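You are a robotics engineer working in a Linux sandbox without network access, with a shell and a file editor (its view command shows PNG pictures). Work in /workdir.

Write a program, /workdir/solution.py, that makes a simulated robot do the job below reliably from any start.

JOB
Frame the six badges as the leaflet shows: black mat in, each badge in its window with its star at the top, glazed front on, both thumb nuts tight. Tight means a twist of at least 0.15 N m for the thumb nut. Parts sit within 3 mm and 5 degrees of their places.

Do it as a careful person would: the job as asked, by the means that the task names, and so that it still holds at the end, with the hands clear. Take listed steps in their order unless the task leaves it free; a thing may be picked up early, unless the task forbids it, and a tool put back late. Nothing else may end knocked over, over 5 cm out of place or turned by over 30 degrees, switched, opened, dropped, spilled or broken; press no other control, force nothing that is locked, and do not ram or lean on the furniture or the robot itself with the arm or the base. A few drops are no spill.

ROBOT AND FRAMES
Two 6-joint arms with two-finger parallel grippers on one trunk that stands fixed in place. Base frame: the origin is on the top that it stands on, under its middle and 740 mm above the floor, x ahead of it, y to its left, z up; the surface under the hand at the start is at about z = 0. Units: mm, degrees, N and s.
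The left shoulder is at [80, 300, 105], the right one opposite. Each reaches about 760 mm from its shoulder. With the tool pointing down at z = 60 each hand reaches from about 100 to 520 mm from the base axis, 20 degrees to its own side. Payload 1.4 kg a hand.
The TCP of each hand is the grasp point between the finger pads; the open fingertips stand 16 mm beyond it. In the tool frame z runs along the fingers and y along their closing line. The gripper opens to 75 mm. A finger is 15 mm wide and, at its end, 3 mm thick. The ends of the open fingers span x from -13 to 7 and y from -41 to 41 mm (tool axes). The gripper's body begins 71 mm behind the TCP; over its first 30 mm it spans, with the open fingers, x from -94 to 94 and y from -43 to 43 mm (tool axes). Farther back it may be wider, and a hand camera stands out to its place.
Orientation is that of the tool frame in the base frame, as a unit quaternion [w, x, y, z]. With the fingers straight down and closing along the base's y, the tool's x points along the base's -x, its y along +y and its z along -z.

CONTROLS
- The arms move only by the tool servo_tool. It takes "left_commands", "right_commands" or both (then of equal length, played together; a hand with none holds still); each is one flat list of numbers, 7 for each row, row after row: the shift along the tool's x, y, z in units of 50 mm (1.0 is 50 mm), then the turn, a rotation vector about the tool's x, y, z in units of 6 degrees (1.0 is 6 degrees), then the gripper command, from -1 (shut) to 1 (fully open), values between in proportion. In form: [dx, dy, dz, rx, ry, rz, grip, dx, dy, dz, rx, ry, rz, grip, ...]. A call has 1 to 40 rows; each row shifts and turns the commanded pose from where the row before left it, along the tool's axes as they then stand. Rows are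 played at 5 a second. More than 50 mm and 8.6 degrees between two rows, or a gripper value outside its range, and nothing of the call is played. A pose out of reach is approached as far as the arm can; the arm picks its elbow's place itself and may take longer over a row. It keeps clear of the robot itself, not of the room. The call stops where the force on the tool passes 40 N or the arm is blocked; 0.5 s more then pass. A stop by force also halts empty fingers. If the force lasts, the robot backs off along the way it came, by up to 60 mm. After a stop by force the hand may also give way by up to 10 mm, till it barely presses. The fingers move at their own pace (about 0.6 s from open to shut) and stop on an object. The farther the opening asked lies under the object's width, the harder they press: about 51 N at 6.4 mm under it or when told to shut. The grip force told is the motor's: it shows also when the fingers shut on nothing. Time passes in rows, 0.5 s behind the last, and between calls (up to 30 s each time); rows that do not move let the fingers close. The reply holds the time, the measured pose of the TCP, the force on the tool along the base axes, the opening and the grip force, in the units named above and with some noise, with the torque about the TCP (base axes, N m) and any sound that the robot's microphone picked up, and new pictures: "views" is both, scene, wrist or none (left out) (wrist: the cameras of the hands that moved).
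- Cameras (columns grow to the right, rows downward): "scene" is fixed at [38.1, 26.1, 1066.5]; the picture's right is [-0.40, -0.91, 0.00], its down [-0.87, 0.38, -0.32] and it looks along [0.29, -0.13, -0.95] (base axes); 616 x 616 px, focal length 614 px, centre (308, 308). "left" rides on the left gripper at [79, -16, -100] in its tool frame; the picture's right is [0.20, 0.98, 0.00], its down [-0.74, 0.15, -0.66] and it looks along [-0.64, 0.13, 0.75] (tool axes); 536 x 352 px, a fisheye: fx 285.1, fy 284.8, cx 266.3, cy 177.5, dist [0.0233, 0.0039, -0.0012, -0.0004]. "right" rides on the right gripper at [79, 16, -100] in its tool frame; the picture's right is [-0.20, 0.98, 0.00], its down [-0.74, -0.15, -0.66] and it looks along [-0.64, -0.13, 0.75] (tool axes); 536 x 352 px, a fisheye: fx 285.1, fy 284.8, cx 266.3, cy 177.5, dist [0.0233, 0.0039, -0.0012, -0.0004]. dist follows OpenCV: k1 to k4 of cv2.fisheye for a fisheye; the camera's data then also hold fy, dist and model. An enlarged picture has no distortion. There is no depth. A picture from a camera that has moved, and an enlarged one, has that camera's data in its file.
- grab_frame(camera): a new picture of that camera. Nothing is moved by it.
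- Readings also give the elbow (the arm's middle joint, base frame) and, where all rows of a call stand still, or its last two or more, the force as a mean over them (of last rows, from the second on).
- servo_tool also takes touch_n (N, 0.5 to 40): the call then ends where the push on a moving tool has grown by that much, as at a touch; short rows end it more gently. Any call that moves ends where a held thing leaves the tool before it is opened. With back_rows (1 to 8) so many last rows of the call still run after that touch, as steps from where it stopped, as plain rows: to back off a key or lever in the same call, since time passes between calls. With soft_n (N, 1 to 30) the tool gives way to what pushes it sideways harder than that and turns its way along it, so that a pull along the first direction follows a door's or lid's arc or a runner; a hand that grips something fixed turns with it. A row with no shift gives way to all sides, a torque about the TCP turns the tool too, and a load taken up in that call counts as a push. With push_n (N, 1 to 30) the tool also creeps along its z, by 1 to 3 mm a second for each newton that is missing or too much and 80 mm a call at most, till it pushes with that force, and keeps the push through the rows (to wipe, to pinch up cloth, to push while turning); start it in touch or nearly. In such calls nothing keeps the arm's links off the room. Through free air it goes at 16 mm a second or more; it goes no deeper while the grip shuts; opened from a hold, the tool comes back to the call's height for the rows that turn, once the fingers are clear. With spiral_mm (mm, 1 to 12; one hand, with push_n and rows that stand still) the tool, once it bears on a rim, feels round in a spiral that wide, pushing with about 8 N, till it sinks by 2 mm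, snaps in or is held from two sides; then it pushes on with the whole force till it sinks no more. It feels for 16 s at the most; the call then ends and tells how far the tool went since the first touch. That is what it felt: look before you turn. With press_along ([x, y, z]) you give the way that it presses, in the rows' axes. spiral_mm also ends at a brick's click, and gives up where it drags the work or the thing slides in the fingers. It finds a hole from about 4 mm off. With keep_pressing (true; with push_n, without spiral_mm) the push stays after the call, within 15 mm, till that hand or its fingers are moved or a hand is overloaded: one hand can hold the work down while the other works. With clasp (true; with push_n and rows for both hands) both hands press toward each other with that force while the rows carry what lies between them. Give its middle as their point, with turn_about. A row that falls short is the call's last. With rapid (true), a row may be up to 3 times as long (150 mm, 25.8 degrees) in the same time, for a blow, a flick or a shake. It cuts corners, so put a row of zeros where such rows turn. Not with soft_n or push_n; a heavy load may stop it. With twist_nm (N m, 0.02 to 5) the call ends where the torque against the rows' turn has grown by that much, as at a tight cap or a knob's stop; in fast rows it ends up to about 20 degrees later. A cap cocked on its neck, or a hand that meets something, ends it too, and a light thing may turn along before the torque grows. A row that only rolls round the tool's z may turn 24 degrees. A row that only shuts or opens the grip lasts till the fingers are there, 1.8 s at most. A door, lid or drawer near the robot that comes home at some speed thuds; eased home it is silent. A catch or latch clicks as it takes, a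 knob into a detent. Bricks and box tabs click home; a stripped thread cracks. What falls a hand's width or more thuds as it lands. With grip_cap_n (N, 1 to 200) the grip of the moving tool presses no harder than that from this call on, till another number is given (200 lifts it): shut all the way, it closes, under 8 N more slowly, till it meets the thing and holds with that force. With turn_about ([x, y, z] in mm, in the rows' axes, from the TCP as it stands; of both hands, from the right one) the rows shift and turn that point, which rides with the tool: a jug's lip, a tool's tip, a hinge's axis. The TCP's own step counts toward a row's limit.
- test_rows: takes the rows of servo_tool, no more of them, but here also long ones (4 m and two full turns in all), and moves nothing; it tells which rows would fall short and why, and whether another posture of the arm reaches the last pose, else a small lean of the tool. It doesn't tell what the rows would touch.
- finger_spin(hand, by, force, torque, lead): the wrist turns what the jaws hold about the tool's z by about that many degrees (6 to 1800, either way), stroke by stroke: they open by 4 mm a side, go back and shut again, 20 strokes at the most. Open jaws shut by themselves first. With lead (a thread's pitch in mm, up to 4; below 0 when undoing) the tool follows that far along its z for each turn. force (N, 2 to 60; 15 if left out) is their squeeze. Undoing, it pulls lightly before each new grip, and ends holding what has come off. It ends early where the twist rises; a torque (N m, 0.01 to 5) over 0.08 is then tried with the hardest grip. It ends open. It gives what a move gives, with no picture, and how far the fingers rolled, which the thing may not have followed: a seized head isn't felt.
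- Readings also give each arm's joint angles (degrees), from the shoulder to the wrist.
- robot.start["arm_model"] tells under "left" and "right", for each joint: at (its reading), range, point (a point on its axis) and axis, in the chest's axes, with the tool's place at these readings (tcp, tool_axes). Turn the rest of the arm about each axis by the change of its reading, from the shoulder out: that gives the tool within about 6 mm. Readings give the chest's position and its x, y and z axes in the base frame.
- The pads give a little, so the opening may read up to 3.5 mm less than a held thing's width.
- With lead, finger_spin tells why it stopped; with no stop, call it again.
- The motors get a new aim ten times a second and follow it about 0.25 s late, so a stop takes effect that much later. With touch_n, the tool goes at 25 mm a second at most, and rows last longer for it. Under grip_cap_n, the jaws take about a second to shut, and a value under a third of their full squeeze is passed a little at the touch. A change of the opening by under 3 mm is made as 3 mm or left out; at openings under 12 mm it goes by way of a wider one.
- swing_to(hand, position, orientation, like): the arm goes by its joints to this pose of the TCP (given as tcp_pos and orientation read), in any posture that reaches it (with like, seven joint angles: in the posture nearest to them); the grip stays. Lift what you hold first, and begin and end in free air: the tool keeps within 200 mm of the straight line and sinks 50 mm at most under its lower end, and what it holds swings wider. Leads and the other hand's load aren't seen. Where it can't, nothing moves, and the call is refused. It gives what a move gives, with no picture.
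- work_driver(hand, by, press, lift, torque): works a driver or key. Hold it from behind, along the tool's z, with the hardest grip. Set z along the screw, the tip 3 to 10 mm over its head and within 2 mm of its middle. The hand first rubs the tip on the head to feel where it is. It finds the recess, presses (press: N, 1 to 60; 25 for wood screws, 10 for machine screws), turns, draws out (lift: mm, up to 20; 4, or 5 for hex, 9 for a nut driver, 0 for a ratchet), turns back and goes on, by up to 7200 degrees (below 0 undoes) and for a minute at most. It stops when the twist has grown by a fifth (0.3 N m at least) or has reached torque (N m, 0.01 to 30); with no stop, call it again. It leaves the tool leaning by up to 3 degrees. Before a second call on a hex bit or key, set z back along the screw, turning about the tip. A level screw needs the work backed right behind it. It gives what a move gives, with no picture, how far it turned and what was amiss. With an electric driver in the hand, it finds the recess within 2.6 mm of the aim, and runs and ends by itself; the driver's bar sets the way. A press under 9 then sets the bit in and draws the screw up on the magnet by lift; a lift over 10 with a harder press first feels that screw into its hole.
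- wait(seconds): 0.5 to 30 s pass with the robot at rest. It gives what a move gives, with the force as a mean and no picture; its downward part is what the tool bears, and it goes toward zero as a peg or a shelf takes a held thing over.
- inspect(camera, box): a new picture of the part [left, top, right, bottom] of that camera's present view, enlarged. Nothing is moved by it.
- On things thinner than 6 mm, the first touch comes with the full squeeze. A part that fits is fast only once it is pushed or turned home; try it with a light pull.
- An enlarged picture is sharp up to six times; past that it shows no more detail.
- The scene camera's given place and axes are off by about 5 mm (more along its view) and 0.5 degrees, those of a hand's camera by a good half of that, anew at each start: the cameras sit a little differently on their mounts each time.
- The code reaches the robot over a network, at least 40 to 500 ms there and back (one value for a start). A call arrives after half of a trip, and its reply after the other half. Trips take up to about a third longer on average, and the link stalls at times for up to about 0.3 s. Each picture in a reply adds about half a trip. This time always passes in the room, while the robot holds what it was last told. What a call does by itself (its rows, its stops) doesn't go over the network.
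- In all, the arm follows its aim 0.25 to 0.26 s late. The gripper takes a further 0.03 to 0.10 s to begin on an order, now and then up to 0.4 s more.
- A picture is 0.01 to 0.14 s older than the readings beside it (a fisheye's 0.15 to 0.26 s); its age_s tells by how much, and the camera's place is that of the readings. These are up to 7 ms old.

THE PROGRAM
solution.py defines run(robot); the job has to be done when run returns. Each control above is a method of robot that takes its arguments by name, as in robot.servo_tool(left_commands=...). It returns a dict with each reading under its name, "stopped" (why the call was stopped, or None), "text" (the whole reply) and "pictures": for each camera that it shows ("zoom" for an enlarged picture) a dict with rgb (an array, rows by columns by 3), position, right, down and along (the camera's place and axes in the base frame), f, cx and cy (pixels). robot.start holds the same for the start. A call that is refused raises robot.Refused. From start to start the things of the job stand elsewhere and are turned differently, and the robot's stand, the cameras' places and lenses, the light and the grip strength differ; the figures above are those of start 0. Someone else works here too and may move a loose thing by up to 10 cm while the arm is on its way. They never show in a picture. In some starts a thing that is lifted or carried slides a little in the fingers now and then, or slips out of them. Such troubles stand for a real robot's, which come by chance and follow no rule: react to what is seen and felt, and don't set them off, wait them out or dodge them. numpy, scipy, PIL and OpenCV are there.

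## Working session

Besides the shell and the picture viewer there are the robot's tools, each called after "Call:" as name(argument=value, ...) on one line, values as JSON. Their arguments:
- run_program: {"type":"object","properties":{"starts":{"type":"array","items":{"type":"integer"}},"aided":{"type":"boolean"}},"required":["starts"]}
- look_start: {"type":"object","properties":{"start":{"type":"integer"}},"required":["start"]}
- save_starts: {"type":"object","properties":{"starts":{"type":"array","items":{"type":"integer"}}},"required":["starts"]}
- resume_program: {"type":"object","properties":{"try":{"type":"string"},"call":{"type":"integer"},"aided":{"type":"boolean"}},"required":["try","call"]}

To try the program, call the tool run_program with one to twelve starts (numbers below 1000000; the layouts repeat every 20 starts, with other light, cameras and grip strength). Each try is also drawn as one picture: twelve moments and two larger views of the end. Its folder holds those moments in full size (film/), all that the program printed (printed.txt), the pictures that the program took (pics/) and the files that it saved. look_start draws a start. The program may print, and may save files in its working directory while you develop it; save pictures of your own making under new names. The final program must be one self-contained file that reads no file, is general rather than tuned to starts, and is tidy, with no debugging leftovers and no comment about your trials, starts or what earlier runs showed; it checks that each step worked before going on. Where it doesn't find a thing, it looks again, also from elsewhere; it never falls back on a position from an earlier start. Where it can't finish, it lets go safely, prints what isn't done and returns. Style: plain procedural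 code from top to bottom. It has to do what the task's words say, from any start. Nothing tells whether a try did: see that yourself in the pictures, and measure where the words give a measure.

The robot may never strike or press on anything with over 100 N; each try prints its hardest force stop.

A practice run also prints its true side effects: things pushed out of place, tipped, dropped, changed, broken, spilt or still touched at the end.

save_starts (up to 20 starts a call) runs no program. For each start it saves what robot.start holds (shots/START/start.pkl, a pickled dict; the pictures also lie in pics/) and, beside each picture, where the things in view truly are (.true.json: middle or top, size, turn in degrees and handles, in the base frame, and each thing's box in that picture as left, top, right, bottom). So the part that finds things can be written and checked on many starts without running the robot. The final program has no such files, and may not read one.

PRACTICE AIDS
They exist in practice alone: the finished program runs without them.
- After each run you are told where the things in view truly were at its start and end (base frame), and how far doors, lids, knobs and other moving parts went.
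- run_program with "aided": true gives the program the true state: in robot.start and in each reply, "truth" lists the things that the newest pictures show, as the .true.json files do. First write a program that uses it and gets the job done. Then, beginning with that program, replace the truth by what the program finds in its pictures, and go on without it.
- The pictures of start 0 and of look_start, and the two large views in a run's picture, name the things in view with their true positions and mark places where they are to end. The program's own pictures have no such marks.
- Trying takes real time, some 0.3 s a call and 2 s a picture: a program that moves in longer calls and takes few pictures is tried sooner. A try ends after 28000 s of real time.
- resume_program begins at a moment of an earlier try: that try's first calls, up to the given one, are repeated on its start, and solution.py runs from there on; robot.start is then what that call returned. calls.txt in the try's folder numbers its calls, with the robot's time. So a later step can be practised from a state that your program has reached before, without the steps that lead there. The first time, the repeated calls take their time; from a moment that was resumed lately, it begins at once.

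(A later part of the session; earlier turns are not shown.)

```bash
cd /workdir && ls && ls src dev runs && wc -l src/* && cat src/a_base.py src/b_motion.py
```

```text
__pycache__
dev
pics
runs
shots
solution.py
src
start0
tmp
dev:
build.sh
c1.py
c2.py
c3.py
e2.py
e3.py
e4.py
e5.py
e6.py
f1.py
g1.py
g2.py
geo.py
hooks.py
k1.py
k2.py
kin.py
lib0.py
mont.py
off.py
show.py
t1.py
t2.py
t3.py
t4.py
t5.py
x1.py
x2.py

runs:
002_start9
003_start0
004_start0
005_start9
006_start0
006_start10
006_start6
007_start0
007_start10
007_start6
008_start0
008_start6
009_start0
009_start12
009_start3
010_start0
010_start12
010_start3

src:
a_base.py
b_motion.py
c_vision.py
d_find.py
e_handle.py
f_steps.py
  186 src/a_base.py
  125 src/b_motion.py
  292 src/c_vision.py
  185 src/d_find.py
  174 src/e_handle.py
   60 src/f_steps.py
 1022 total
"""Frames six badges in the shadow box: mat, badges, glazed front, two thumb nuts.

Units are mm and degrees. A pose is a 4 x 4 matrix in the base frame. A thing's own
frame lies in the middle of its top face, with z up and x toward the top of the picture.
"""
import cv2
import numpy as np
from scipy.optimize import least_squares

# The leaflet: the badges in the order of its steps, each with its window's place in the mat.
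WINDOWS = {"green": (31, -61), "yellow": (31, 0), "red": (31, 61),
           "orange": (-31, -61), "purple": (-31, 0), "blue": (-31, 61)}
HUES = {"red": 357, "orange": 29, "yellow": 50, "green": 142, "blue": 217, "purple": 272}

# The kit.
FRAME_OUTER, FRAME_INNER, MAT_HALF = (85, 115), (65, 95), (64, 94)
BOX_TOP, BOX_DEPTH, BOARD_TOP, CHAMFER = 27.0, 13.0, 9.0, 1.5
STUD_Y, STUD_HEIGHT = 105.0, 23.0
WINDOW_RADIUS, BADGE_RADIUS = 23.0, 22.0
NUT_RADIUS, NUT_GRIP, BORE_RADIUS = 11.88, 9.4, 3.2
RING_RADII, STAR_OFFSET, STAR_RADII = (17.4, 18.4), 7.2, (7.4, 2.8)
THICKNESS = {"box": 18.0, "front": 15.0, "mat": 3.0, "badge": 8.0, "nut": 14.0}

# The robot.
SIDE = {"left": 1, "right": -1}
JOINTS = [0, 1, 3, 4, 5, 6]
FRICTION = np.array([0.4, 1.6, 1.15, 1.1, 1.15, 1.05])  # how far each joint trails its aim
SAG = np.array([0, 0, 0.35, 0, 0, 0])
FINGERTIP = 16.0
# For each kind of thing: the opening with which to come down, its width in the grip, and the squeeze.
GRIPS = {"mat": (36, 18, 25), "badge": (57, 44, 25), "front": (40, 20, 50), "nut": (40, 24, 25)}
HOVER = {"mat": 18, "badge": 17, "front": 30, "nut": 22}  # how far above its place a thing is lined up
CLEAR_HEIGHT = 62.0  # above the studs, the highest things on the board

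robot = None
arms = {}
things = {}  # name -> the pose in which it was last seen


# ---------------------------------------------------------------- poses

def pose(position=(0, 0, 0), turn=(0, 0, 0)):
    result = np.eye(4)
    result[:3, :3] = cv2.Rodrigues(np.radians(np.array(turn, float)))[0]
    result[:3, 3] = position
    return result


def inverse(frame):
    return np.linalg.inv(frame)


def carry(frame, points):
    return np.asarray(points, float) @ frame[:3, :3].T + frame[:3, 3]


def difference(to, start):
    """The shift and the turn, along the base axes, that lead from start to to."""
    turn = cv2.Rodrigues(to[:3, :3] @ start[:3, :3].T)[0].ravel()
    return np.r_[to[:3, 3] - start[:3, 3], np.degrees(turn)]


def moved(frame, shift=(0, 0, 0), turn=(0, 0, 0)):
    """The frame shifted along the base axes and turned about its own origin."""
    result = pose(turn=turn) @ frame
    result[:3, 3] = frame[:3, 3] + shift
    return result


def raised(frame, height):
    return moved(frame, (0, 0, height))


def yaw_of(frame):
    return np.degrees(np.arctan2(frame[1, 0], frame[0, 0]))


def tilt_of(frame):
    return np.degrees(np.arccos(min(1.0, abs(frame[2, 2]))))


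def levelled(frame):
    return pose(frame[:3, 3], (0, 0, yaw_of(frame)))


def wrapped(angle, period=360):
    return (angle + period / 2) % period - period / 2


def heading(angle):
    return np.array([np.cos(np.radians(angle)), np.sin(np.radians(angle)), 0.0])


def hand_pose(tips, yaw, tilt=0.0):
    """The tool pointing down with its fingertips at tips. Its camera looks toward yaw,
    and the fingers point forward by tilt."""
    return pose(tips, (0, 0, yaw)) @ pose(turn=(0, 180 - tilt, 0)) @ pose((0, 0, -FINGERTIP))


def kind_of(name):
    return "badge" if name in WINDOWS else name.split()[-1]


# ---------------------------------------------------------------- the arms' geometry

def set_up_arm(hand):
    start = robot.start
    model, chest = start["arm_model"][hand], np.array(start["chest position"])
    axes = np.array(model["axis"])[JOINTS]
    u, _, vt = np.linalg.svd(np.array(model["tool_axes"]).T)
    rest = pose(np.array(model["tcp"]) + chest)
    rest[:3, :3] = u @ vt
    at = np.array(model["at"])[JOINTS]
    mount = inverse(rest) @ camera_pose(start["pictures"][hand])
    arms[hand] = {
        "at": at, "range": np.array(model["range"])[JOINTS], "rest": rest,
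        "points": np.array(model["point"])[JOINTS] + chest,
        "axes": axes / np.linalg.norm(axes, axis=1)[:, None],
        "stated mount": mount, "mount": mount, "offsets": np.zeros(6), "base": np.eye(4),
        "joints": at, "slack": np.zeros(6), "grip": 1.0, "gap": start[hand + "_finger_gap"],
        "held": None, "in hand": None, "parked": False, "spread": [30, 30, 15, 4, 4, 6]}


def chain(hand, joints):
    """The tool's pose as the robot reads it at these joint angles, and its Jacobian."""
    arm, frame, axes, points = arms[hand], np.eye(4), [], []
    for axis, point, angle in zip(arm["axes"], arm["points"], joints - arm["at"]):
        axes.append(frame[:3, :3] @ axis)
        points.append(carry(frame, point))
        link = pose(turn=axis * angle)
        link[:3, 3] = point - link[:3, :3] @ point
        frame = frame @ link
    frame = frame @ arm["rest"]
    shifts = np.radians(np.cross(axes, frame[:3, 3] - np.array(points)))
    return frame, np.hstack([shifts, axes]).T


def unchain(hand, frame, joints):
    """The joint angles at which the robot reads this pose, or None."""
    for _ in range(30):
        now, jacobian = chain(hand, joints)
        error = difference(frame, now)
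        if np.abs(error).max() < 2e-3:
            return joints
        step = np.linalg.solve(jacobian.T @ jacobian + 1e-4 * np.eye(6), jacobian.T @ error)
        joints = joints + step * min(1.0, 25 / np.abs(step).max())
    return None


def tool(hand, joints=None):
    """Where the tool truly is, after calibration."""
    arm = arms[hand]
    return arm["base"] @ chain(hand, (arm["joints"] if joints is None else joints) + arm["offsets"])[0]


def bearing(hand, point):
    """The direction and the distance of a point from the arm's upright axis."""
    x, y = point[:2] - carry(arms[hand]["base"], arms[hand]["points"][0])[:2]
    return np.degrees(np.arctan2(y, x)), np.hypot(x, y)


def solve(hand, frame, margin=2.0):
    """The joint readings that truly bring the tool to this pose, or None if it is out of reach."""
    arm = arms[hand]
    frame = inverse(arm["base"]) @ frame
    azimuth = np.degrees(np.arctan2(*(frame[:3, 3] - arm["points"][0])[1::-1]))
    roll = wrapped(yaw_of(frame) + 180 - azimuth)
    guess = np.array([azimuth * arm["axes"][0, 2], 25, 90, 65, 90, roll * arm["axes"][5, 2]])
    joints = unchain(hand, frame, guess)
    if joints is None:
        return None
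    joints = joints - arm["offsets"]
    low, high = arm["range"].T
    return joints if np.all((joints > low + margin) & (joints < high - margin)) and joints[2] > 25 else None


def solve_leaning(hand, frame, margin=2.0):
    """As solve, but the fingers may point outward as far as the reach demands."""
    outward = heading(bearing(hand, frame[:3, 3])[0] - 90)
    for lean in range(0, 41, 1):
        joints = solve(hand, moved(frame, turn=outward * lean), margin)
        if joints is not None:
            return joints
    raise RuntimeError(f"the {hand} hand cannot reach {frame[:3, 3].round()}")


# ---------------------------------------------------------------- moving

def take_readings(reply):
    for hand, arm in arms.items():
        w, *vector = reply[hand + "_orientation"]
        size = max(np.linalg.norm(vector), 1e-9)
        frame = pose(reply[hand + "_tcp_pos"], np.array(vector) / size * np.degrees(2 * np.arctan2(size, w)))
        read = np.array(reply[hand + "_joint angles"])[JOINTS]
        joints = unchain(hand, frame, read)
        arm["joints"] = read if joints is None else joints
        arm["gap"] = reply[hand + "_finger_gap"]
    return reply


def send(hand, rows, **options):
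    for first in range(0, len(rows), 40):
        commands = [float(value) for row in rows[first:first + 40] for value in (*row, arms[hand]["grip"])]
        reply = take_readings(robot.servo_tool(**{hand + "_commands": commands}, **options))
        if reply["stopped"]:
            break
    return reply


def follow(hand, path, **options):
    """Leads the joints through path. Each aim runs ahead of its joint by the friction's share."""
    arm, rows = arms[hand], []
    joints = arm["joints"]
    aim = chain(hand, joints - SAG + arm["slack"] * FRICTION)[0]
    for goal in path:
        arm["slack"] = np.where(np.abs(goal - joints) > 0.01, np.sign(goal - joints), arm["slack"])
        step = difference(chain(hand, goal - SAG + arm["slack"] * FRICTION)[0], aim)
        count = int(max(np.linalg.norm(step[:3]) / 48, np.linalg.norm(step[3:]) / 8.3)) + 1
        for _ in range(count):
            rows.append(np.r_[step[:3] @ aim[:3, :3] / 50, step[3:] @ aim[:3, :3] / 6] / count)
            aim = moved(aim, step[:3] / count, step[3:] / count)
        joints = goal
    arm["parked"] = False
    return send(hand, rows, **options)


def line(hand, start, end, stride):
    """Joint angles along the straight way between two poses, stride mm apart."""
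    step = difference(end, start)
    count = int(max(np.linalg.norm(step[:3]) / stride, np.linalg.norm(step[3:5]) / 5)) + 1
    path = [solve_leaning(hand, moved(start, step[:3] * share, step[3:] * share))
            for share in np.linspace(0, 1, count + 1)[1:]]
    return path


def underhang(hand, frame):
    """How far the fingertips, or what they hold, reach below the TCP in this pose."""
    arm = arms[hand]
    points = [(-7, 0, FINGERTIP), (7, 0, FINGERTIP)]
    if arm["held"]:
        points = np.vstack([points, carry(arm["in hand"], np.vstack(solids(arm["held"])))])
    return frame[2, 3] - carry(frame, points)[:, 2].min()


def travel(hand, goal):
    """Goes to goal up, across and down, with the other hand out of the way."""
    other = "left" if hand == "right" else "right"
    if not arms[other]["parked"]:
        park(other)
    go_over(hand, goal)


def go_over(hand, goal):
    start = tool(hand)
    ends = [raised(frame, max(0, CLEAR_HEIGHT + underhang(hand, frame) - frame[2, 3])) for frame in (start, goal)]
    step = difference(goal, start)
    if np.linalg.norm(step[:2]) < 15 and np.linalg.norm(step[3:]) < 10:
        path = line(hand, start, goal, 8)
    else:
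        path = line(hand, start, ends[0], 12)
        first, last = path[-1], solve_leaning(hand, ends[1])
        count = int(max(np.linalg.norm(step[:2]) / 28, np.abs(last - first).max() / 7)) + 1
        for share in np.linspace(0, 1, count + 1)[1:]:
            between = tool(hand, first + share * (last - first))
            between[:3, 3] = ends[0][:3, 3] + share * (ends[1][:3, 3] - ends[0][:3, 3])
            path.append(solve_leaning(hand, between))
        path += line(hand, ends[1], goal, 12)
    expect_free(follow(hand, path + path[-1:]))


def expect_free(reply):
    if reply["stopped"]:
        raise RuntimeError(f"a move was stopped: {reply['stopped']}")


def park(hand):
    go_over(hand, hand_pose((270, SIDE[hand] * 390, 100), SIDE[hand] * 15))
    arms[hand]["parked"] = True


def settle(hand, goal, within=1.0, tries=4):
    """Brings the tool exactly to goal. Every joint backs off and comes in slowly from the side
    from which it will go on down, so that friction and backlash are the same each time."""
    arm = arms[hand]
    joints = solve_leaning(hand, goal, 3.0)
    down = np.linalg.solve(chain(hand, joints + arm["offsets"])[1], [0, 0, -1, 0, 0, 0])
    back = np.where(np.abs(down) > 0.02, np.sign(down), 1) * [0.8, 0.5, 0.7, 0.7, 0.8, 1.0]
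    for _ in range(tries):
        path = line(hand, tool(hand), tool(hand, joints - back), 8)
        expect_free(follow(hand, path + [joints - back * share for share in (1, 0.9, 0.7, 0.5, 0.3, 0.15, 0.05, 0)]))
        error = difference(tool(hand, joints), tool(hand))
        if np.linalg.norm(error[:2]) < within and abs(error[2]) < 2 * within + 1:
            break
    return error


def sink(hand, height, stride=2.0, **options):
    """Moves straight down (or up) until the TCP is at this height."""
    start = tool(hand)
    path = line(hand, start, raised(start, height - start[2, 3]), stride)
    for joints in path:
        joints[[0, 4, 5]] = arms[hand]["joints"][[0, 4, 5]]
    return follow(hand, path, **options)


def set_gap(hand, gap, force=None):
    arms[hand]["grip"] = float(np.clip(gap / 37.5 - 1, -1, 1))
    options = {"grip_cap_n": force} if force else {}
    return send(hand, [np.zeros(6)] * 2, **options)
```

```bash
cd /workdir && cat src/c_vision.py
```

```text
# ---------------------------------------------------------------- pictures

def camera_pose(picture):
    u, _, vt = np.linalg.svd(np.array([picture["right"], picture["down"], picture["along"]]).T)
    frame = pose(picture["position"])
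    frame[:3, :3] = u @ vt
    return frame


def project(picture, points):
    """Pixel places and depths of points in an enlarged picture."""
    local = carry(inverse(picture["pose"]), points)
    depth = np.maximum(local[..., 2], 1.0)
    return local[..., :2] / depth[..., None] * picture["f"] + (picture["cx"], picture["cy"]), depth


def sample(image, places):
    places = np.clip(places, -1e4, 1e4).astype(np.float32)
    return cv2.remap(image, places[..., 0], places[..., 1], cv2.INTER_LINEAR)


def zoom_box(camera, points):
    """The part of the camera's plain view that holds these points."""
    data = robot.start["pictures"][camera]
    frame = camera_pose(data) if camera == "scene" else tool(camera) @ arms[camera]["mount"]
    local = carry(inverse(frame), points)
    aside = np.hypot(local[:, 0], local[:, 1]) + 1e-9
    angle = np.arctan2(aside, local[:, 2])
    spread = angle * (1 + data["dist"][0] * angle ** 2) if "dist" in data else np.tan(np.minimum(angle, 1.4))
    places = local[:, :2] * (data["f"] * spread / aside)[:, None] + (data["cx"], data["cy"])
    size = np.array(data["rgb"].shape[1::-1])
    border = np.array([0 if camera == "scene" else 45, 0])
    low = np.clip(places.min(0), border, size - border - 40)
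    high = np.clip(places.max(0), low + 40, size - border)
    return [int(value) for value in (*low, *high)]


def look(camera, points):
    """An enlarged picture of these points, with its true pose and the pixels that the hand leaves free."""
    picture = dict(robot.inspect(camera=camera, box=zoom_box(camera, points))["pictures"]["zoom"])
    picture["pose"] = camera_pose(picture)
    picture["free"] = np.pad(np.ones(np.array(picture["rgb"].shape[:2]) - 8, np.float32), 4)
    picture["colour"] = cv2.GaussianBlur(picture["rgb"].astype(np.float32), (0, 0), 0.7)
    if camera != "scene":
        arm = arms[camera]
        arm["joints"] = unchain(camera, picture["pose"] @ inverse(arm["stated mount"]), arm["joints"])
        picture["pose"] = tool(camera) @ arm["mount"]
        cover(picture, tool(camera), gripper_solids(arm["gap"]))
    return picture


def cover(picture, frame, pieces):
    """Marks what these convex pieces hide."""
    free = picture["free"].copy()
    for corners in pieces:
        places, _ = project(picture, carry(frame, corners))
        cv2.fillConvexPoly(free, cv2.convexHull(np.clip(places, -2e4, 2e4).astype(np.int32)), 0)
    picture["free"] = free


def block(x, y, z):
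    return np.array([(a, b, c) for a in x for b in y for c in z], float)


def gripper_solids(gap):
    pieces = [block((-40, 10), (-52, 52), (-100, -68))]
    for side in (-1, 1):
        tip = block((-8, 8), side * (gap / 2 + np.array([-1, 4.5])), (17,))
        middle = block((-36, 9), side * (gap / 2 + np.array([-1, 12])), (-22,))
        root = block((-36, 10), side * (gap / 2 + np.array([-1, 24])), (-50, -72))
        pieces += [np.vstack([tip, middle]), np.vstack([middle, root])]
    return pieces


# ---------------------------------------------------------------- what the things look like

def arc(radius, z=0.0, centre=(0, 0), count=40):
    """Points of a circle, with their tangents."""
    angle = (np.arange(count) + 0.5) * 2 * np.pi / count
    cos, sin = np.cos(angle), np.sin(angle)
    return np.c_[centre[0] + radius * cos, centre[1] + radius * sin, np.full(count, z), -sin, cos, 0 * cos]


def stretch(start, end, count):
    """Points of a straight edge, with their tangents."""
    start, along = np.array(start, float), np.subtract(end, start)
    shares = (np.arange(count) + 1.0) / (count + 1)
    return np.c_[start + np.outer(shares, along), np.tile(along / np.linalg.norm(along), (count, 1))]


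def reverse(edge):
    return edge * [1, 1, 1, -1, -1, -1]


def rectangle(half, z=0.0, count=30):
    corners = [(x * half[0], y * half[1], z) for x, y in ((-1, -1), (1, -1), (1, 1), (-1, 1), (-1, -1))]
    return np.vstack([stretch(start, end, count) for start, end in zip(corners, corners[1:])])


def star_corners():
    angle = np.arange(10) * np.pi / 5
    radius = np.tile(STAR_RADII, 5)
    return np.c_[STAR_OFFSET + radius * np.cos(angle), radius * np.sin(angle), np.zeros(10)]


def solids(name):
    """Convex pieces that enclose a thing."""
    kind = kind_of(name)
    heights = (0, -THICKNESS[kind])
    if kind == "mat":
        return [block((-65, 65), (-95, 95), heights)]
    if kind in ("box", "front"):
        return [block(x, y, heights) for side in (-1, 1) for x, y in (
            ((side * 64, side * 86), (-116, 116)), ((-86, 86), (side * 94, side * 116)))]
    radius = BADGE_RADIUS if kind == "badge" else NUT_RADIUS
    return [np.vstack([arc(radius + 0.5, z, count=16)[:, :3] for z in heights])]


def outward(edge):
    return np.c_[edge[:, 4], -edge[:, 3], edge[:, 5]]


def facing(edge, eye):
    """How far the upright face under each point of an edge is turned toward the eye, from -1 to 1."""
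    sight = eye - edge[:, :3]
    return (sight * outward(edge)).sum(1) / np.linalg.norm(sight, axis=1)


def outline(shape, eye):
    """The edges that show from eye, in the thing's frame, each with the marked side on its left."""
    if shape in ("box", "front"):
        edge = np.vstack([rectangle(FRAME_OUTER), reverse(rectangle(FRAME_INNER))])
        edge = edge[np.abs(facing(edge, eye) - 0.07) > 0.08]
        chamfer_shows = ((eye - edge[:, :3]) * (outward(edge) + (0, 0, 1))).sum(1) > 0
        edge[:, :3] -= CHAMFER * np.where(chamfer_shows[:, None], (0, 0, 1), outward(edge))
        return edge
    if shape == "mat":
        edge = np.vstack([rectangle(MAT_HALF)] + [reverse(arc(WINDOW_RADIUS, 0, at)) for at in WINDOWS.values()])
        return edge[facing(edge, eye) < 0]
    if shape == "window":
        edge = reverse(arc(WINDOW_RADIUS, count=120))
        return edge[facing(edge, eye) < 0]
    if shape == "nut":
        rim, foot, bore = arc(NUT_RADIUS, -0.5), arc(NUT_RADIUS, -NUT_GRIP), arc(BORE_RADIUS, count=30)
        return np.vstack([rim[facing(rim, eye) < 0], reverse(rim[facing(rim, eye) > 0.2]),
                          foot[facing(foot, eye) > 0.1], bore[facing(bore, eye) < 0.1]])
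    ring = [arc(RING_RADII[1], count=60), reverse(arc(RING_RADII[0], count=60))]
    star = star_corners()
    points = [stretch(start, end, 3) for start, end in zip(star, np.roll(star, -1, 0))]
    return np.vstack(ring + (points if shape == "badge" else []))


def marking(colour, shape):
    """A grey picture in which the marked side of a shape's edges is the brighter one."""
    red, green, blue = np.moveaxis(colour, 2, 0)
    if shape in ("box", "front"):
        return np.log(blue + 20) * 2 + 8 * (blue - green) / (red + green + blue + 30)
    if shape in ("mat", "window"):
        return -np.log(red + green + 20)
    if shape == "nut":
        return np.log((red + 8) / (blue + 8)) * 2
    return np.minimum(np.minimum(red, green), blue) / 100


# ---------------------------------------------------------------- measuring a pose from edges

def find_edges(picture, grey, points, tangents, reach):
    """Searches across each expected edge. Gives the places found, the search directions and the contrasts."""
    places, depth = project(picture, points)
    along = project(picture, points + 0.1 * tangents)[0] - places
    along /= np.linalg.norm(along, axis=1)[:, None] + 1e-9
    across = np.c_[-along[:, 1], along[:, 0]]
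    span = np.clip(reach * picture["f"] / depth, 2, 70)[:, None]
    steps = np.arange(-np.ceil(span.max()) - 3, np.ceil(span.max()) + 3.1, 0.5)
    lanes = [places[:, None] + steps[:, None] * across[:, None] + side * along[:, None] for side in (-1.5, 0, 1.5)]
    colour = sum(sample(picture["colour"], lane) for lane in lanes) / 3
    level = sum(sample(grey, lane) for lane in lanes) / 3
    free = sample(picture["free"], lanes[1]) > 0.99
    contrast = (level[:, :-8] - level[:, 8:]) * (free[:, :-8] & free[:, 8:])
    steep = np.maximum(np.linalg.norm(colour[:, 2:-6] - colour[:, 6:-2], axis=2), 30 * (level[:, 2:-6] - level[:, 6:-2]))
    steps = steps[4:-4]
    score = steep * np.clip(contrast / 0.2, 0, 1) * (1 - 0.5 * (steps / span) ** 2) * (np.abs(steps) <= span)
    row, best = np.arange(len(points)), np.clip(score.argmax(1), 1, len(steps) - 2)
    before, peak, after = (steep[row, best + k] for k in (-1, 0, 1))
    offset = steps[best] + 0.25 * np.clip((before - after) / np.minimum(before - 2 * peak + after, -1e-6), -2, 2)
    shows = free[:, len(steps) // 2 + 4] & (depth > 20)
    return places + offset[:, None] * across, across, shows, np.where(score[row, best] > 4, contrast[row, best], 0)


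def fit(pictures, shape, guess, spread, reach):
    """Refines a guessed pose, good to about spread, on the edges within reach mm of it.
    Gives the pose and the share of the expected edges that it agrees with."""
    greys = [marking(picture["colour"], shape) for picture in pictures]
    frame, doubt = guess, np.diag(1 / np.array(spread, float) ** 2)
    for stage in [reach * 0.6 ** k for k in range(12) if reach * 0.6 ** k > 0.5] + [0.5, 0.4]:
        found = []
        for picture, grey in zip(pictures, greys):
            edge = outline(shape, carry(inverse(frame), picture["pose"][:3, 3]))
            places, across, shows, contrast = find_edges(
                picture, grey, carry(frame, edge[:, :3]), edge[:, 3:] @ frame[:3, :3].T, stage)
            found.append((picture, edge[shows, :3], places[shows], across[shows], contrast[shows] > 0.1))
        for _ in range(4):
            normal, pull, agreed = doubt.copy(), doubt @ difference(guess, frame), []
            for picture, points, places, across, sharp in found:
                points = carry(frame, points)
                now, depth = project(picture, points)
                miss = ((places - now) * across).sum(1)
                lean = ((now - (picture["cx"], picture["cy"])) * across).sum(1)
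                slope = np.c_[across * picture["f"], -lean] / depth[:, None] @ picture["pose"][:3, :3].T
                rows = np.c_[slope, np.radians(np.cross(points - frame[:3, 3], slope))]
                tolerance = np.maximum(0.5, 0.3 * stage * picture["f"] / depth)
                weight = sharp / (tolerance ** 2 + miss ** 2) / 4
                normal += rows.T @ (rows * weight[:, None])
                pull += rows.T @ (weight * miss)
                agreed.append(sharp & (np.abs(miss) < 2 * tolerance))
            step = np.linalg.solve(normal, pull)
            frame = moved(frame, step[:3], step[3:])
    agreed = np.concatenate(agreed)
    return frame, agreed.sum() / max(len(agreed), 0.3 * len(edge))


# ---------------------------------------------------------------- spotting things in a view from above

def from_above(picture, image, centre, half, step):
    """The image as it would show from straight above on the level plane through centre."""
    axis = np.arange(-half, half + 0.01, step)
    grid = np.stack(np.meshgrid(axis, axis, [0], indexing="ij"), -1)[:, :, 0] + centre
    places, depth = project(picture, grid)
    blur = np.clip(0.35 * step * picture["f"] / depth[len(axis) // 2, len(axis) // 2], 0.3, 3)
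    free = sample(picture["free"], places) * (depth > 20)
    return sample(cv2.GaussianBlur(image, (0, 0), blur), places), free, grid


def stencil(kind, step, yaw):
    """Where a thing turned by yaw shows its mark, and where it does not."""
    size = 23 if kind in ("badge", "nut") else 160
    axis = np.arange(-(size // step), size // step + 1) * step
    x, y = np.meshgrid(axis, axis, indexing="ij")
    radius = np.hypot(x, y)
    cos, sin, _ = heading(yaw)
    x, y = np.abs(x * cos + y * sin), np.abs(y * cos - x * sin)
    if kind == "badge":
        return np.abs(radius - np.mean(RING_RADII)) < 0.8, np.abs(radius - 22) < 1
    if kind == "nut":
        return radius < 11, np.abs(radius - 19) < 4
    if kind == "mat":
        inside = np.minimum(MAT_HALF[0] - x, MAT_HALF[1] - y)
        window = np.hypot(x - 31, np.minimum(y, np.abs(y - 61)))
        return (inside > 0) & (window > WINDOW_RADIUS), (window < WINDOW_RADIUS - 3) | (np.abs(inside + 8) < 6)
    rail = np.abs(np.minimum(FRAME_OUTER[0] - x, FRAME_OUTER[1] - y) - 10)
    return rail < 10, (rail > 12) & (rail < 26)


def mark_from_above(picture, kind, centre, half, step):
    colour, free, grid = from_above(picture, picture["colour"], centre, half, step)
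    red, green, blue = np.moveaxis(colour, 2, 0)
    if kind == "badge":
        white = cv2.morphologyEx(colour.min(2), cv2.MORPH_TOPHAT, np.ones((5, 5)))
        mark = np.clip(cv2.dilate(white, np.ones((3, 3))) / 50, 0, 1)
    elif kind == "nut":
        brass = marking(colour, "nut")
        ground = cv2.medianBlur(np.uint8(np.clip(brass * 60, 90, 255)), 81) / 60
        mark = np.clip((brass - ground - 0.15) / 0.3, 0, 1)
    elif kind == "mat":
        mark = np.clip((120 - colour.max(2)) / 50, 0, 1) * np.clip((45 - np.abs(red - blue)) / 20, 0, 1)
    else:
        mark = np.clip(np.maximum(20 * (np.minimum(red, blue) - green) / (red + green + blue + 30),
                                  (blue - 225) / 20), 0, 1)
    return mark.astype(np.float32), free.astype(np.float32), grid


def candidates(picture, kind, centre, half, count):
    """The likeliest poses of things of this kind, at the height of centre and within half of it."""
    step, margin, yaws = (0.7, 25, [0]) if kind in ("badge", "nut") else (3.0, 130, range(-90, 90, 4))
    mark, free, grid = mark_from_above(picture, kind, centre, half + margin, step)
    scores = []
    for yaw in yaws:
        marked, plain = ((part / part.sum()).astype(np.float32) for part in stencil(kind, step, yaw))
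        scores.append(cv2.filter2D((1.5 * mark - 0.5) * free, -1, marked, borderType=cv2.BORDER_CONSTANT)
                      - cv2.filter2D(mark * free, -1, plain, borderType=cv2.BORDER_CONSTANT))
    score, turn = np.max(scores, 0), np.argmax(scores, 0)
    score[np.abs(grid - centre).max(2) > half] = 0
    result = []
    for _ in range(count):
        best = np.unravel_index(score.argmax(), score.shape)
        if score[best] < 0.1:
            break
        result.append(pose(grid[best], (0, 0, yaws[turn[best]])))
        score[np.linalg.norm(grid - grid[best], axis=2) < margin] = 0
    return result
```

```bash
cd /workdir && cat src/d_find.py src/e_handle.py src/f_steps.py
```

```text
# ---------------------------------------------------------------- recognising things

def face(picture, frame, points):
    """The colours at points of a thing's top face, and whether they show."""
    places = project(picture, carry(frame, points))[0][None]
    return sample(picture["colour"], places)[0], sample(picture["free"], places)[0] > 0.99


def disc_points(radius, step):
    axis = np.arange(-radius, radius + 0.01, step)
    points = block(axis, axis, [0])
    return points[np.hypot(points[:, 0], points[:, 1]) < radius]


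def read_badge(picture, frame):
    """The badge's colour, and its pose with x toward the star; None if no star shows."""
    points = disc_points(16.5, 0.5)
    colours, shows = face(picture, frame, points)
    if shows.mean() < 0.5:
        return None, None
    white = colours.min(1)
    low, high = np.percentile(white[shows], (30, 95))
    ground = np.median(colours[shows & (white <= low)], axis=0)
    white = np.clip((white - low) / max(high - low, 20), 0, 1)
    scores = []
    for yaw in range(0, 360, 3):
        local = carry(pose(turn=(0, 0, -yaw)), points)
        from_star = np.hypot(local[:, 0] - STAR_OFFSET, local[:, 1])
        core, around = shows & (from_star < 3), shows & (from_star > 6) & (local[:, 0] > 1.5)
        scores.append(white[core].sum() / max(core.sum(), 60) - white[around].sum() / max(around.sum(), 60))
    hue, saturation, _ = cv2.cvtColor(ground[None, None] / 255, cv2.COLOR_RGB2HSV)[0, 0]
    if max(scores) < 0.6 or saturation < 0.3:
        return None, None
    name = min(HUES, key=lambda colour: abs(wrapped(hue - HUES[colour])))
    return name, frame @ pose(turn=(0, 0, 3 * int(np.argmax(scores))))


def is_box(picture, frame):
    """The box has a pale floor where the front has dim glass."""
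    floor, shows = face(picture, frame, block(range(-45, 46, 9), range(-75, 76, 9), [-BOX_DEPTH]))
    rail, rail_shows = face(picture, frame, rectangle((75, 105))[:, :3])
    if shows.sum() < 10 or rail_shows.sum() < 10:
        return None
    return np.median(floor[shows, 1]) > 0.83 * np.median(rail[rail_shows, 1])


def recognise(picture, kind, guess, spread):
    """Measures a candidate. Gives its name and pose, or two Nones if it is not of that kind."""
    if kind == "badge":
        frame, share = fit([picture], "ring", guess, spread, 3)
        name, frame = read_badge(picture, frame) if share > 0.6 else (None, None)
        return (name, fit([picture], "badge", frame, spread, 0.8)[0]) if name else (None, None)
    frame, share = fit([picture], kind, guess, spread, 5 if kind == "nut" else 12)
    if share < 0.55 or (kind in ("box", "front") and is_box(picture, frame) != (kind == "box")):
        return None, None
    return kind, frame


def spot(picture, name, centre, half, spread):
    """Looks for a thing within half of centre and notes it, with any other badge that shows."""
    kind, seen = kind_of(name), False
    heights = {"badge": (centre[2], 23, 11), "nut": (centre[2],)}.get(kind, (centre[2], centre[2] - 12))
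    for height in heights:
        for guess in candidates(picture, kind, np.r_[centre[:2], height], half, {"badge": 6, "nut": 8}.get(kind, 2)):
            found, frame = recognise(picture, kind, guess, spread)
            if found in WINDOWS or (found and not seen):
                turns = 0 if kind == "badge" else wrapped(yaw_of(frame), 180) - yaw_of(frame)
                things[found] = frame @ pose(turn=(0, 0, turns))
                seen = seen or found == name
        if seen:
            return True
    return False


def around(centre, radius):
    return arc(radius, centre[2], centre[:2], 12)[:, :3]


def nearest_hand(point):
    return min(arms, key=lambda hand: bearing(hand, point)[1])


def view_pose(hand, centre, roll=0.0, height=100.0):
    """A pose from which the hand's camera looks down on centre, clear of the leaflet behind the box."""
    azimuth, distance = bearing(hand, centre)
    tips = np.r_[centre[:2], height] - heading(azimuth) * (distance - np.clip(distance, 190, 490))
    if "box" in things:
        tips[0] = min(tips[0], things["box"][0, 3] + 125)
    return hand_pose(tips, azimuth + roll)


def look_for(hand, name, centre, half, roll=0.0):
    travel(hand, view_pose(hand, centre, roll))
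    size = half + (25 if kind_of(name) in ("badge", "nut") else 110)
    return spot(look(hand, around(centre, size)), name, centre, half, arms[hand]["spread"])


def search(name):
    """Finds a thing: where it was last seen, then with the scene camera, then hand over the whole table."""
    height = {"box": BOX_TOP, "front": 34}.get(name, 22)
    if name in things:
        centre = things[name][:3, 3]
        if look_for(nearest_hand(centre), name, centre, 110):
            return
    for hand in arms:
        if not arms[hand]["parked"]:
            park(hand)
    middle = things["box"][1, 3] if "box" in things else 0
    for y in {"box": (0,), "front": (260, 0), "nut": (260, 0, -260)}.get(name, (-260, 0, 260)):
        centre = np.array([330, middle + y, height], float)
        if spot(look("scene", around(centre, 260)), name, centre, 230, [40, 40, 10, 1, 1, 6]):
            return
    for roll in (0, 60):
        for y in sorted(range(-420, 421, 140), key=lambda y: abs(y - (260 if name in ("front", "nut") else 0))):
            for x in (290, 430, 170):
                centre = np.array([x, middle + y, height], float)
                hand = nearest_hand(centre)
                if look_for(hand, name, centre, 110, roll * SIDE[hand]):
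                    return
    raise RuntimeError(f"the {name} is nowhere to be seen")


# ---------------------------------------------------------------- calibration on the box

def fingertip_sightings(hand):
    """Each fingertip's apex in the tool frame, with the ray along which the camera sees it."""
    arm, frame = arms[hand], tool(hand)
    apexes = [np.array([6.7, side * (arm["gap"] / 2 + 1.55), 15]) for side in (-1, 1)]
    picture = look(hand, carry(frame, block((-3, 17), (-50, 50), [15])))
    frame, brightness, result = tool(hand), picture["colour"].max(2), []
    for apex in apexes:
        up = np.cross((0, 1, 0), apex - arm["mount"][:3, 3])
        aside, along = np.meshgrid(np.arange(-9, 9, 0.1), np.arange(-14, 10, 0.1))
        points = apex + aside[..., None] * (0, 1, 0) + along[..., None] * up / np.linalg.norm(up)
        patch = sample(brightness, project(picture, carry(frame, points))[0])
        finger, ground = np.percentile(patch[:40], 10), np.median(patch)
        _, labels, boxes, _ = cv2.connectedComponentsWithStats(np.uint8(patch < 0.6 * finger + 0.4 * ground))
        dark = labels == 1 + boxes[1:, 4].argmax()
        top = np.flatnonzero(dark.sum(1) >= 5).max()
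        if ground > 1.5 * finger and 30 < top < len(patch) - 5 and dark[top - 14:top - 4].sum() < 400:
            seen = points[top, int(round(np.nonzero(dark[top - 14:top - 4])[1].mean()))]
            ray = carry(inverse(arm["mount"]), seen)
            result.append((apex, ray / np.linalg.norm(ray)))
    return result


def adjust(hand, views, tips):
    """Fits the joints' zero points, the arm's footing and the camera's mount. Gives the worst misfit."""
    arm = arms[hand]
    usual = np.array([3] * 6 + [30, 30, 10, 0.5, 0.5] + [3, 3, 3, 0.3, 0.3, 0.3])

    def misfits(values):
        arm["offsets"], arm["base"] = values[:6], pose(values[6:9], (*values[9:11], 0))
        arm["mount"] = moved(arm["stated mount"], values[11:14], values[14:17])
        result = [difference(tool(hand, joints) @ arm["mount"] @ seen, things["box"]) / [1, 1, 0.7, 0.2, 0.2, 0.2]
                  for joints, seen in views]
        result += [np.cross(carry(inverse(arm["mount"]), apex), ray) / 0.15 for apex, ray in tips]
        return np.concatenate(result + [values / usual])

    best = least_squares(misfits, np.zeros(len(usual)), loss="soft_l1", f_scale=2)
    return np.abs(misfits(best.x)[:6 * len(views)]).max()


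def calibrate(hand):
    """The joints read some degrees wrong, so the hand first measures itself against the box and its own fingers."""
    arm, views, tips, misfit = arms[hand], [], [], np.inf
    for back, roll, height in ((0, 0, 110), (-10, 75, 85), (-20, -75, 110), (70, 20, 135), (-45, 0, 70),
                               (20, 40, 120), (20, -40, 90), (0, -20, 130)):
        box = things["box"]
        centre = box[:3, 3]
        travel(hand, view_pose(hand, centre - heading(bearing(hand, centre)[0]) * back, roll, height))
        if len(tips) < 4:
            tips += fingertip_sightings(hand)
        picture = look(hand, carry(box, rectangle((100, 130))[:, :3]))
        if spot(picture, "box", centre, 30 if views else 90, [30, 30, 15, 4, 4, 6]):
            views.append((arm["joints"], inverse(picture["pose"]) @ things["box"]))
            things["box"] = box
            misfit = adjust(hand, views, tips)
        if len(views) >= 5 and len(tips) >= 2:
            break
    if len(views) < 4 or len(tips) < 2 or misfit > 8:
        raise RuntimeError(f"the {hand} hand could not be calibrated")
    arm["spread"] = [20, 20, 6, 1.5, 1.5, 6]


# ---------------------------------------------------------------- choosing a grasp

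def grasps(kind):
    """Tool poses in a thing's frame, each with a cost."""
    if kind == "mat":
        return [(tilt + abs(y) / 10, hand_pose((0, y, -6), yaw, tilt))
                for y in (0, -61, 61) for yaw in (90, -90) for tilt in range(0, 25, 2)]
    if kind == "front":
        return [(tilt + (x > 0) * 20, hand_pose((x, 0, -9), yaw, tilt))
                for x in (-75, 75) for yaw in (90, -90) for tilt in range(0, 21, 4)]
    if kind == "nut":
        return [(0, hand_pose((0, 0, -9), yaw)) for yaw in range(-180, 180, 15)]
    return [(tilt, hand_pose((0, 0, -5.7 + 0.08 * tilt), yaw, tilt))
            for yaw in range(-180, 180, 15) for tilt in range(0, 15, 2)]


def finger_room(frame, gap, name):
    """How far the fingers, opened to gap, stay from the other things."""
    sides = [(7, 3, 16), (-7, 3, 16), (7, 5, 6), (-4, 5, 6), (-14.5, 5, 6), (7, 9, -9), (-26, 9, -9)]
    points = carry(frame, [(x, side * (gap / 2 + y), z) for x, y, z in sides for side in (-1, 1)])
    room = 20.0
    for other, place in things.items():
        x, y, z = np.abs(carry(inverse(place), points).T[:2]).tolist() + [points[:, 2] - place[2, 3]]
        x, y = np.array(x), np.array(y)
        if other in (name, "mat"):
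            continue
        if other in ("box", "front"):
            aside = np.abs(np.maximum(x - 75, y - 105)) - 10
        else:
            aside = np.hypot(x, y) - (BADGE_RADIUS if other in WINDOWS else NUT_RADIUS)
        room = min(room, np.maximum(aside, 2 * z).min())
    return room


def choose_grasp(name, goal, hands=("right", "left")):
    """The hand and the grasp that serve best both where the thing lies and at goal, or None."""
    kind = kind_of(name)
    opening, width, _ = GRIPS[kind]
    options = []
    for cost, grasp in grasps(kind):
        ends = [things[name] @ grasp, goal @ grasp]
        rooms = finger_room(ends[0], opening, name), finger_room(ends[1], width + 4, name)
        cost += sum(3 * max(0, 3 - room) for room in rooms)
        for hand in hands:
            bearings = [bearing(hand, end[:3, 3]) for end in ends]
            rolls = [abs(wrapped(yaw_of(end) + 180 - azimuth)) for end, (azimuth, _) in zip(ends, bearings)]
            if max(rolls) < 112 and max(distance for _, distance in bearings) < 570:
                options.append((cost + max(rolls) / 40, hand, grasp, ends))
    for _, hand, grasp, ends in sorted(options, key=lambda option: option[0]):
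        if all(solve(hand, raised(end, height), 4.0) is not None for end in ends for height in (HOVER[kind], 0)):
            return hand, grasp
    return None


# ---------------------------------------------------------------- picking up and setting down

def size_of(name):
    return {"badge": 25, "nut": 16}.get(kind_of(name), 125)


def look_over(hand, name, frame, margin=8):
    """A picture of a thing in this pose."""
    return look(hand, carry(frame, np.vstack(solids(name)) * (1 + margin / size_of(name))))


def track(hand, name, pictures, spread=(4, 4, 2, 0.7, 0.7, 2), reach=5):
    """Measures a thing anew near the pose in which it was last seen."""
    frame, share = fit(pictures, kind_of(name), things[name], spread, reach)
    if share < 0.55:
        raise RuntimeError(f"the {name} is not where it was")
    things[name] = frame


def check_hold(hand, pictures):
    """Measures how the held thing sits in the fingers, and marks what it hides."""
    arm = arms[hand]
    name = arm["held"]
    kind = kind_of(name)
    guess, spread = tool(hand) @ arm["in hand"], [4, 4, 3, 4, 4, 4]
    if abs(arm["gap"] - GRIPS[kind][1]) > 6:
        raise RuntimeError(f"the {name} is no longer in the hand")
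    frame, share = fit(pictures, kind, guess, spread, 3)
    if share < 0.7:
        frame, share = fit(pictures, kind, guess, [10, 10, 6, 8, 8, 8], 12)
    if share < 0.55:
        raise RuntimeError(f"the {name} has shifted in the hand")
    arm["in hand"], things[name] = inverse(tool(hand)) @ frame, frame
    for picture in pictures:
        cover(picture, frame, solids(name))


def pick_up(hand, name, grasp):
    """Takes the thing. Gives False, with the hand empty, if it is not where it was seen."""
    arm, kind = arms[hand], kind_of(name)
    opening, width, squeeze = GRIPS[kind]
    planned = things[name]
    set_gap(hand, opening)
    travel(hand, raised(planned @ grasp, 45))
    if not spot(look_over(hand, name, planned, 25), name, planned[:3, 3], 25, arm["spread"]):
        return False
    if kind == "nut":
        things[name] = pose(things[name][:3, 3], (0, 0, yaw_of(planned)))
    if np.abs(difference(things[name], planned)[3:]).max() > 8:
        return False
    above = 4 - carry(grasp, (0, 0, FINGERTIP))[2]
    settle(hand, raised(things[name] @ grasp, above), 2.0)
    track(hand, name, [look_over(hand, name, things[name])], (4, 4, 3, 0.7, 0.7, 2) if kind != "nut" else (4, 4, 2, 0.2, 0.2, 0.2))
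    goal = things[name] @ grasp
    if np.linalg.norm(difference(goal, tool(hand))[:2]) > (0.8 if kind == "nut" else 1.5):
        settle(hand, raised(goal, above), 0.8)
    sink(hand, goal[2, 3])
    set_gap(hand, 0, squeeze)
    arm["held"], arm["in hand"] = name, inverse(tool(hand)) @ things[name]
    arm["in hand"][1, 3] = inverse(grasp)[1, 3]
    if abs(arm["gap"] - width) > 5:
        raise RuntimeError(f"the fingers missed the {name}")
    expect_free(sink(hand, goal[2, 3] + 14, 4))
    return True


def carry_over(hand, goal, height, within=2.0):
    """Brings the held thing to height above goal."""
    target = raised(goal, height) @ inverse(arms[hand]["in hand"])
    if np.linalg.norm(difference(target, tool(hand))[:2]) > 15:
        travel(hand, raised(target, 8))
    return settle(hand, target, within, 4 if within > 0.7 else 8)


def let_go(hand):
    """Opens a little and draws the fingers straight up."""
    arm = arms[hand]
    things[arm["held"]] = tool(hand) @ arm["in hand"]
    set_gap(hand, GRIPS[kind_of(arm["held"])][1] + 5)
    arm["held"] = None
    sink(hand, tool(hand)[2, 3] + 18, 4)


def set_down(hand, place):
    """Lays the held thing on a flat spot."""
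    carry_over(hand, place, 10)
    check_hold(hand, [look_over(hand, arms[hand]["held"], tool(hand) @ arms[hand]["in hand"])])
    carry_over(hand, place, 6)
    sink(hand, (place @ inverse(arms[hand]["in hand"]))[2, 3] - 2)
    let_go(hand)


def relay(name, goal):
    """Lays a thing on the table before the board, where the hand that reaches its goal can take it."""
    box = things["box"]
    for y in (0, 50, -50, 100, -100):
        place = pose((box[0, 3] - 135 - size_of(name), y, THICKNESS[kind_of(name)]), (0, 0, yaw_of(goal)))
        others = [frame for other, frame in things.items() if other != name]
        choice = choose_grasp(name, place)
        if choice and all(np.linalg.norm(difference(frame, place)[:2]) > 75 for frame in others):
            if pick_up(choice[0], name, choice[1]):
                set_down(choice[0], place)
                return True
            return False
    raise RuntimeError(f"no hand reaches the {name}")


def fetch(name, goal):
    """Takes the thing in a hand that can bring it to goal, and gives that hand."""
    for _ in range(6):
        if name not in things:
            search(name)
        choice = choose_grasp(name, goal)
        if choice and pick_up(choice[0], name, choice[1]):
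            return choice[0]
        if choice or not relay(name, goal):
            search(name)
    raise RuntimeError(f"the {name} could not be picked up")


# ---------------------------------------------------------------- the leaflet's steps

def place_of(name):
    """Where a part belongs."""
    if name == "mat":
        return things["box"] @ pose((0, 0, THICKNESS["mat"] - BOX_DEPTH))
    if name == "front":
        return things["box"] @ pose((0, 0, THICKNESS["front"]))
    return things["mat"] @ pose((*WINDOWS[name], THICKNESS["badge"] - THICKNESS["mat"]))


def misplacement(name):
    """How far a part is from its place, along that place's axes."""
    return difference(inverse(place_of(name)) @ things[name], np.eye(4))


def put_mat():
    hand = fetch("mat", place_of("mat"))
    for height in (HOVER["mat"] + 8, HOVER["mat"]):
        carry_over(hand, place_of("mat"), height)
        pictures = [look_over(hand, "box", things["box"])]
        check_hold(hand, pictures)
        track(hand, "box", pictures)
    carry_over(hand, place_of("mat"), HOVER["mat"] - 2, 0.6)
    sink(hand, (place_of("mat") @ inverse(arms[hand]["in hand"]))[2, 3] + 2)
    let_go(hand)
    travel(hand, raised(tool(hand), 45))
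    pictures = [look_over(hand, "box", things["box"])]
    track(hand, "box", pictures)
    things["mat"] = place_of("mat")
    cover(pictures[0], things["box"], solids("box"))
    track(hand, "mat", pictures, (4, 4, 5, 4, 4, 2), 8)
    error = misplacement("mat")
    return abs(error[2]) < 1.5 and np.abs(error[3:5]).max() < 1.2


def track_window(name, pictures):
    """Measures the badge's window anew, and moves the mat's pose along with it."""
    guess = things["mat"] @ pose((*WINDOWS[name], 0))
    frame, share = fit(pictures, "window", guess, (4, 4, 2, 0.3, 0.3, 0.01), 5)
    if share < 0.55:
        raise RuntimeError(f"the window for the {name} badge does not show")
    things["mat"] = frame @ inverse(pose((*WINDOWS[name], 0)))


def put_badge(name):
    hand = fetch(name, place_of(name))
    carry_over(hand, place_of(name), HOVER["badge"])
    pictures = [look_over(hand, name, raised(place_of(name), 8), 14)]
    check_hold(hand, pictures)
    track_window(name, pictures)
    carry_over(hand, place_of(name), 7, 0.6)
    sink(hand, (place_of(name) @ inverse(arms[hand]["in hand"]))[2, 3])
    let_go(hand)
    pictures = [look_over(hand, name, place_of(name))]
    track(hand, name, pictures, (3, 3, 3, 5, 5, 5), 3)
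    error = misplacement(name)
    return np.linalg.norm(error[:2]) < 2.2 and abs(error[2]) < 1.2 and np.abs(error[3:5]).max() < 2 and abs(error[5]) < 3
```

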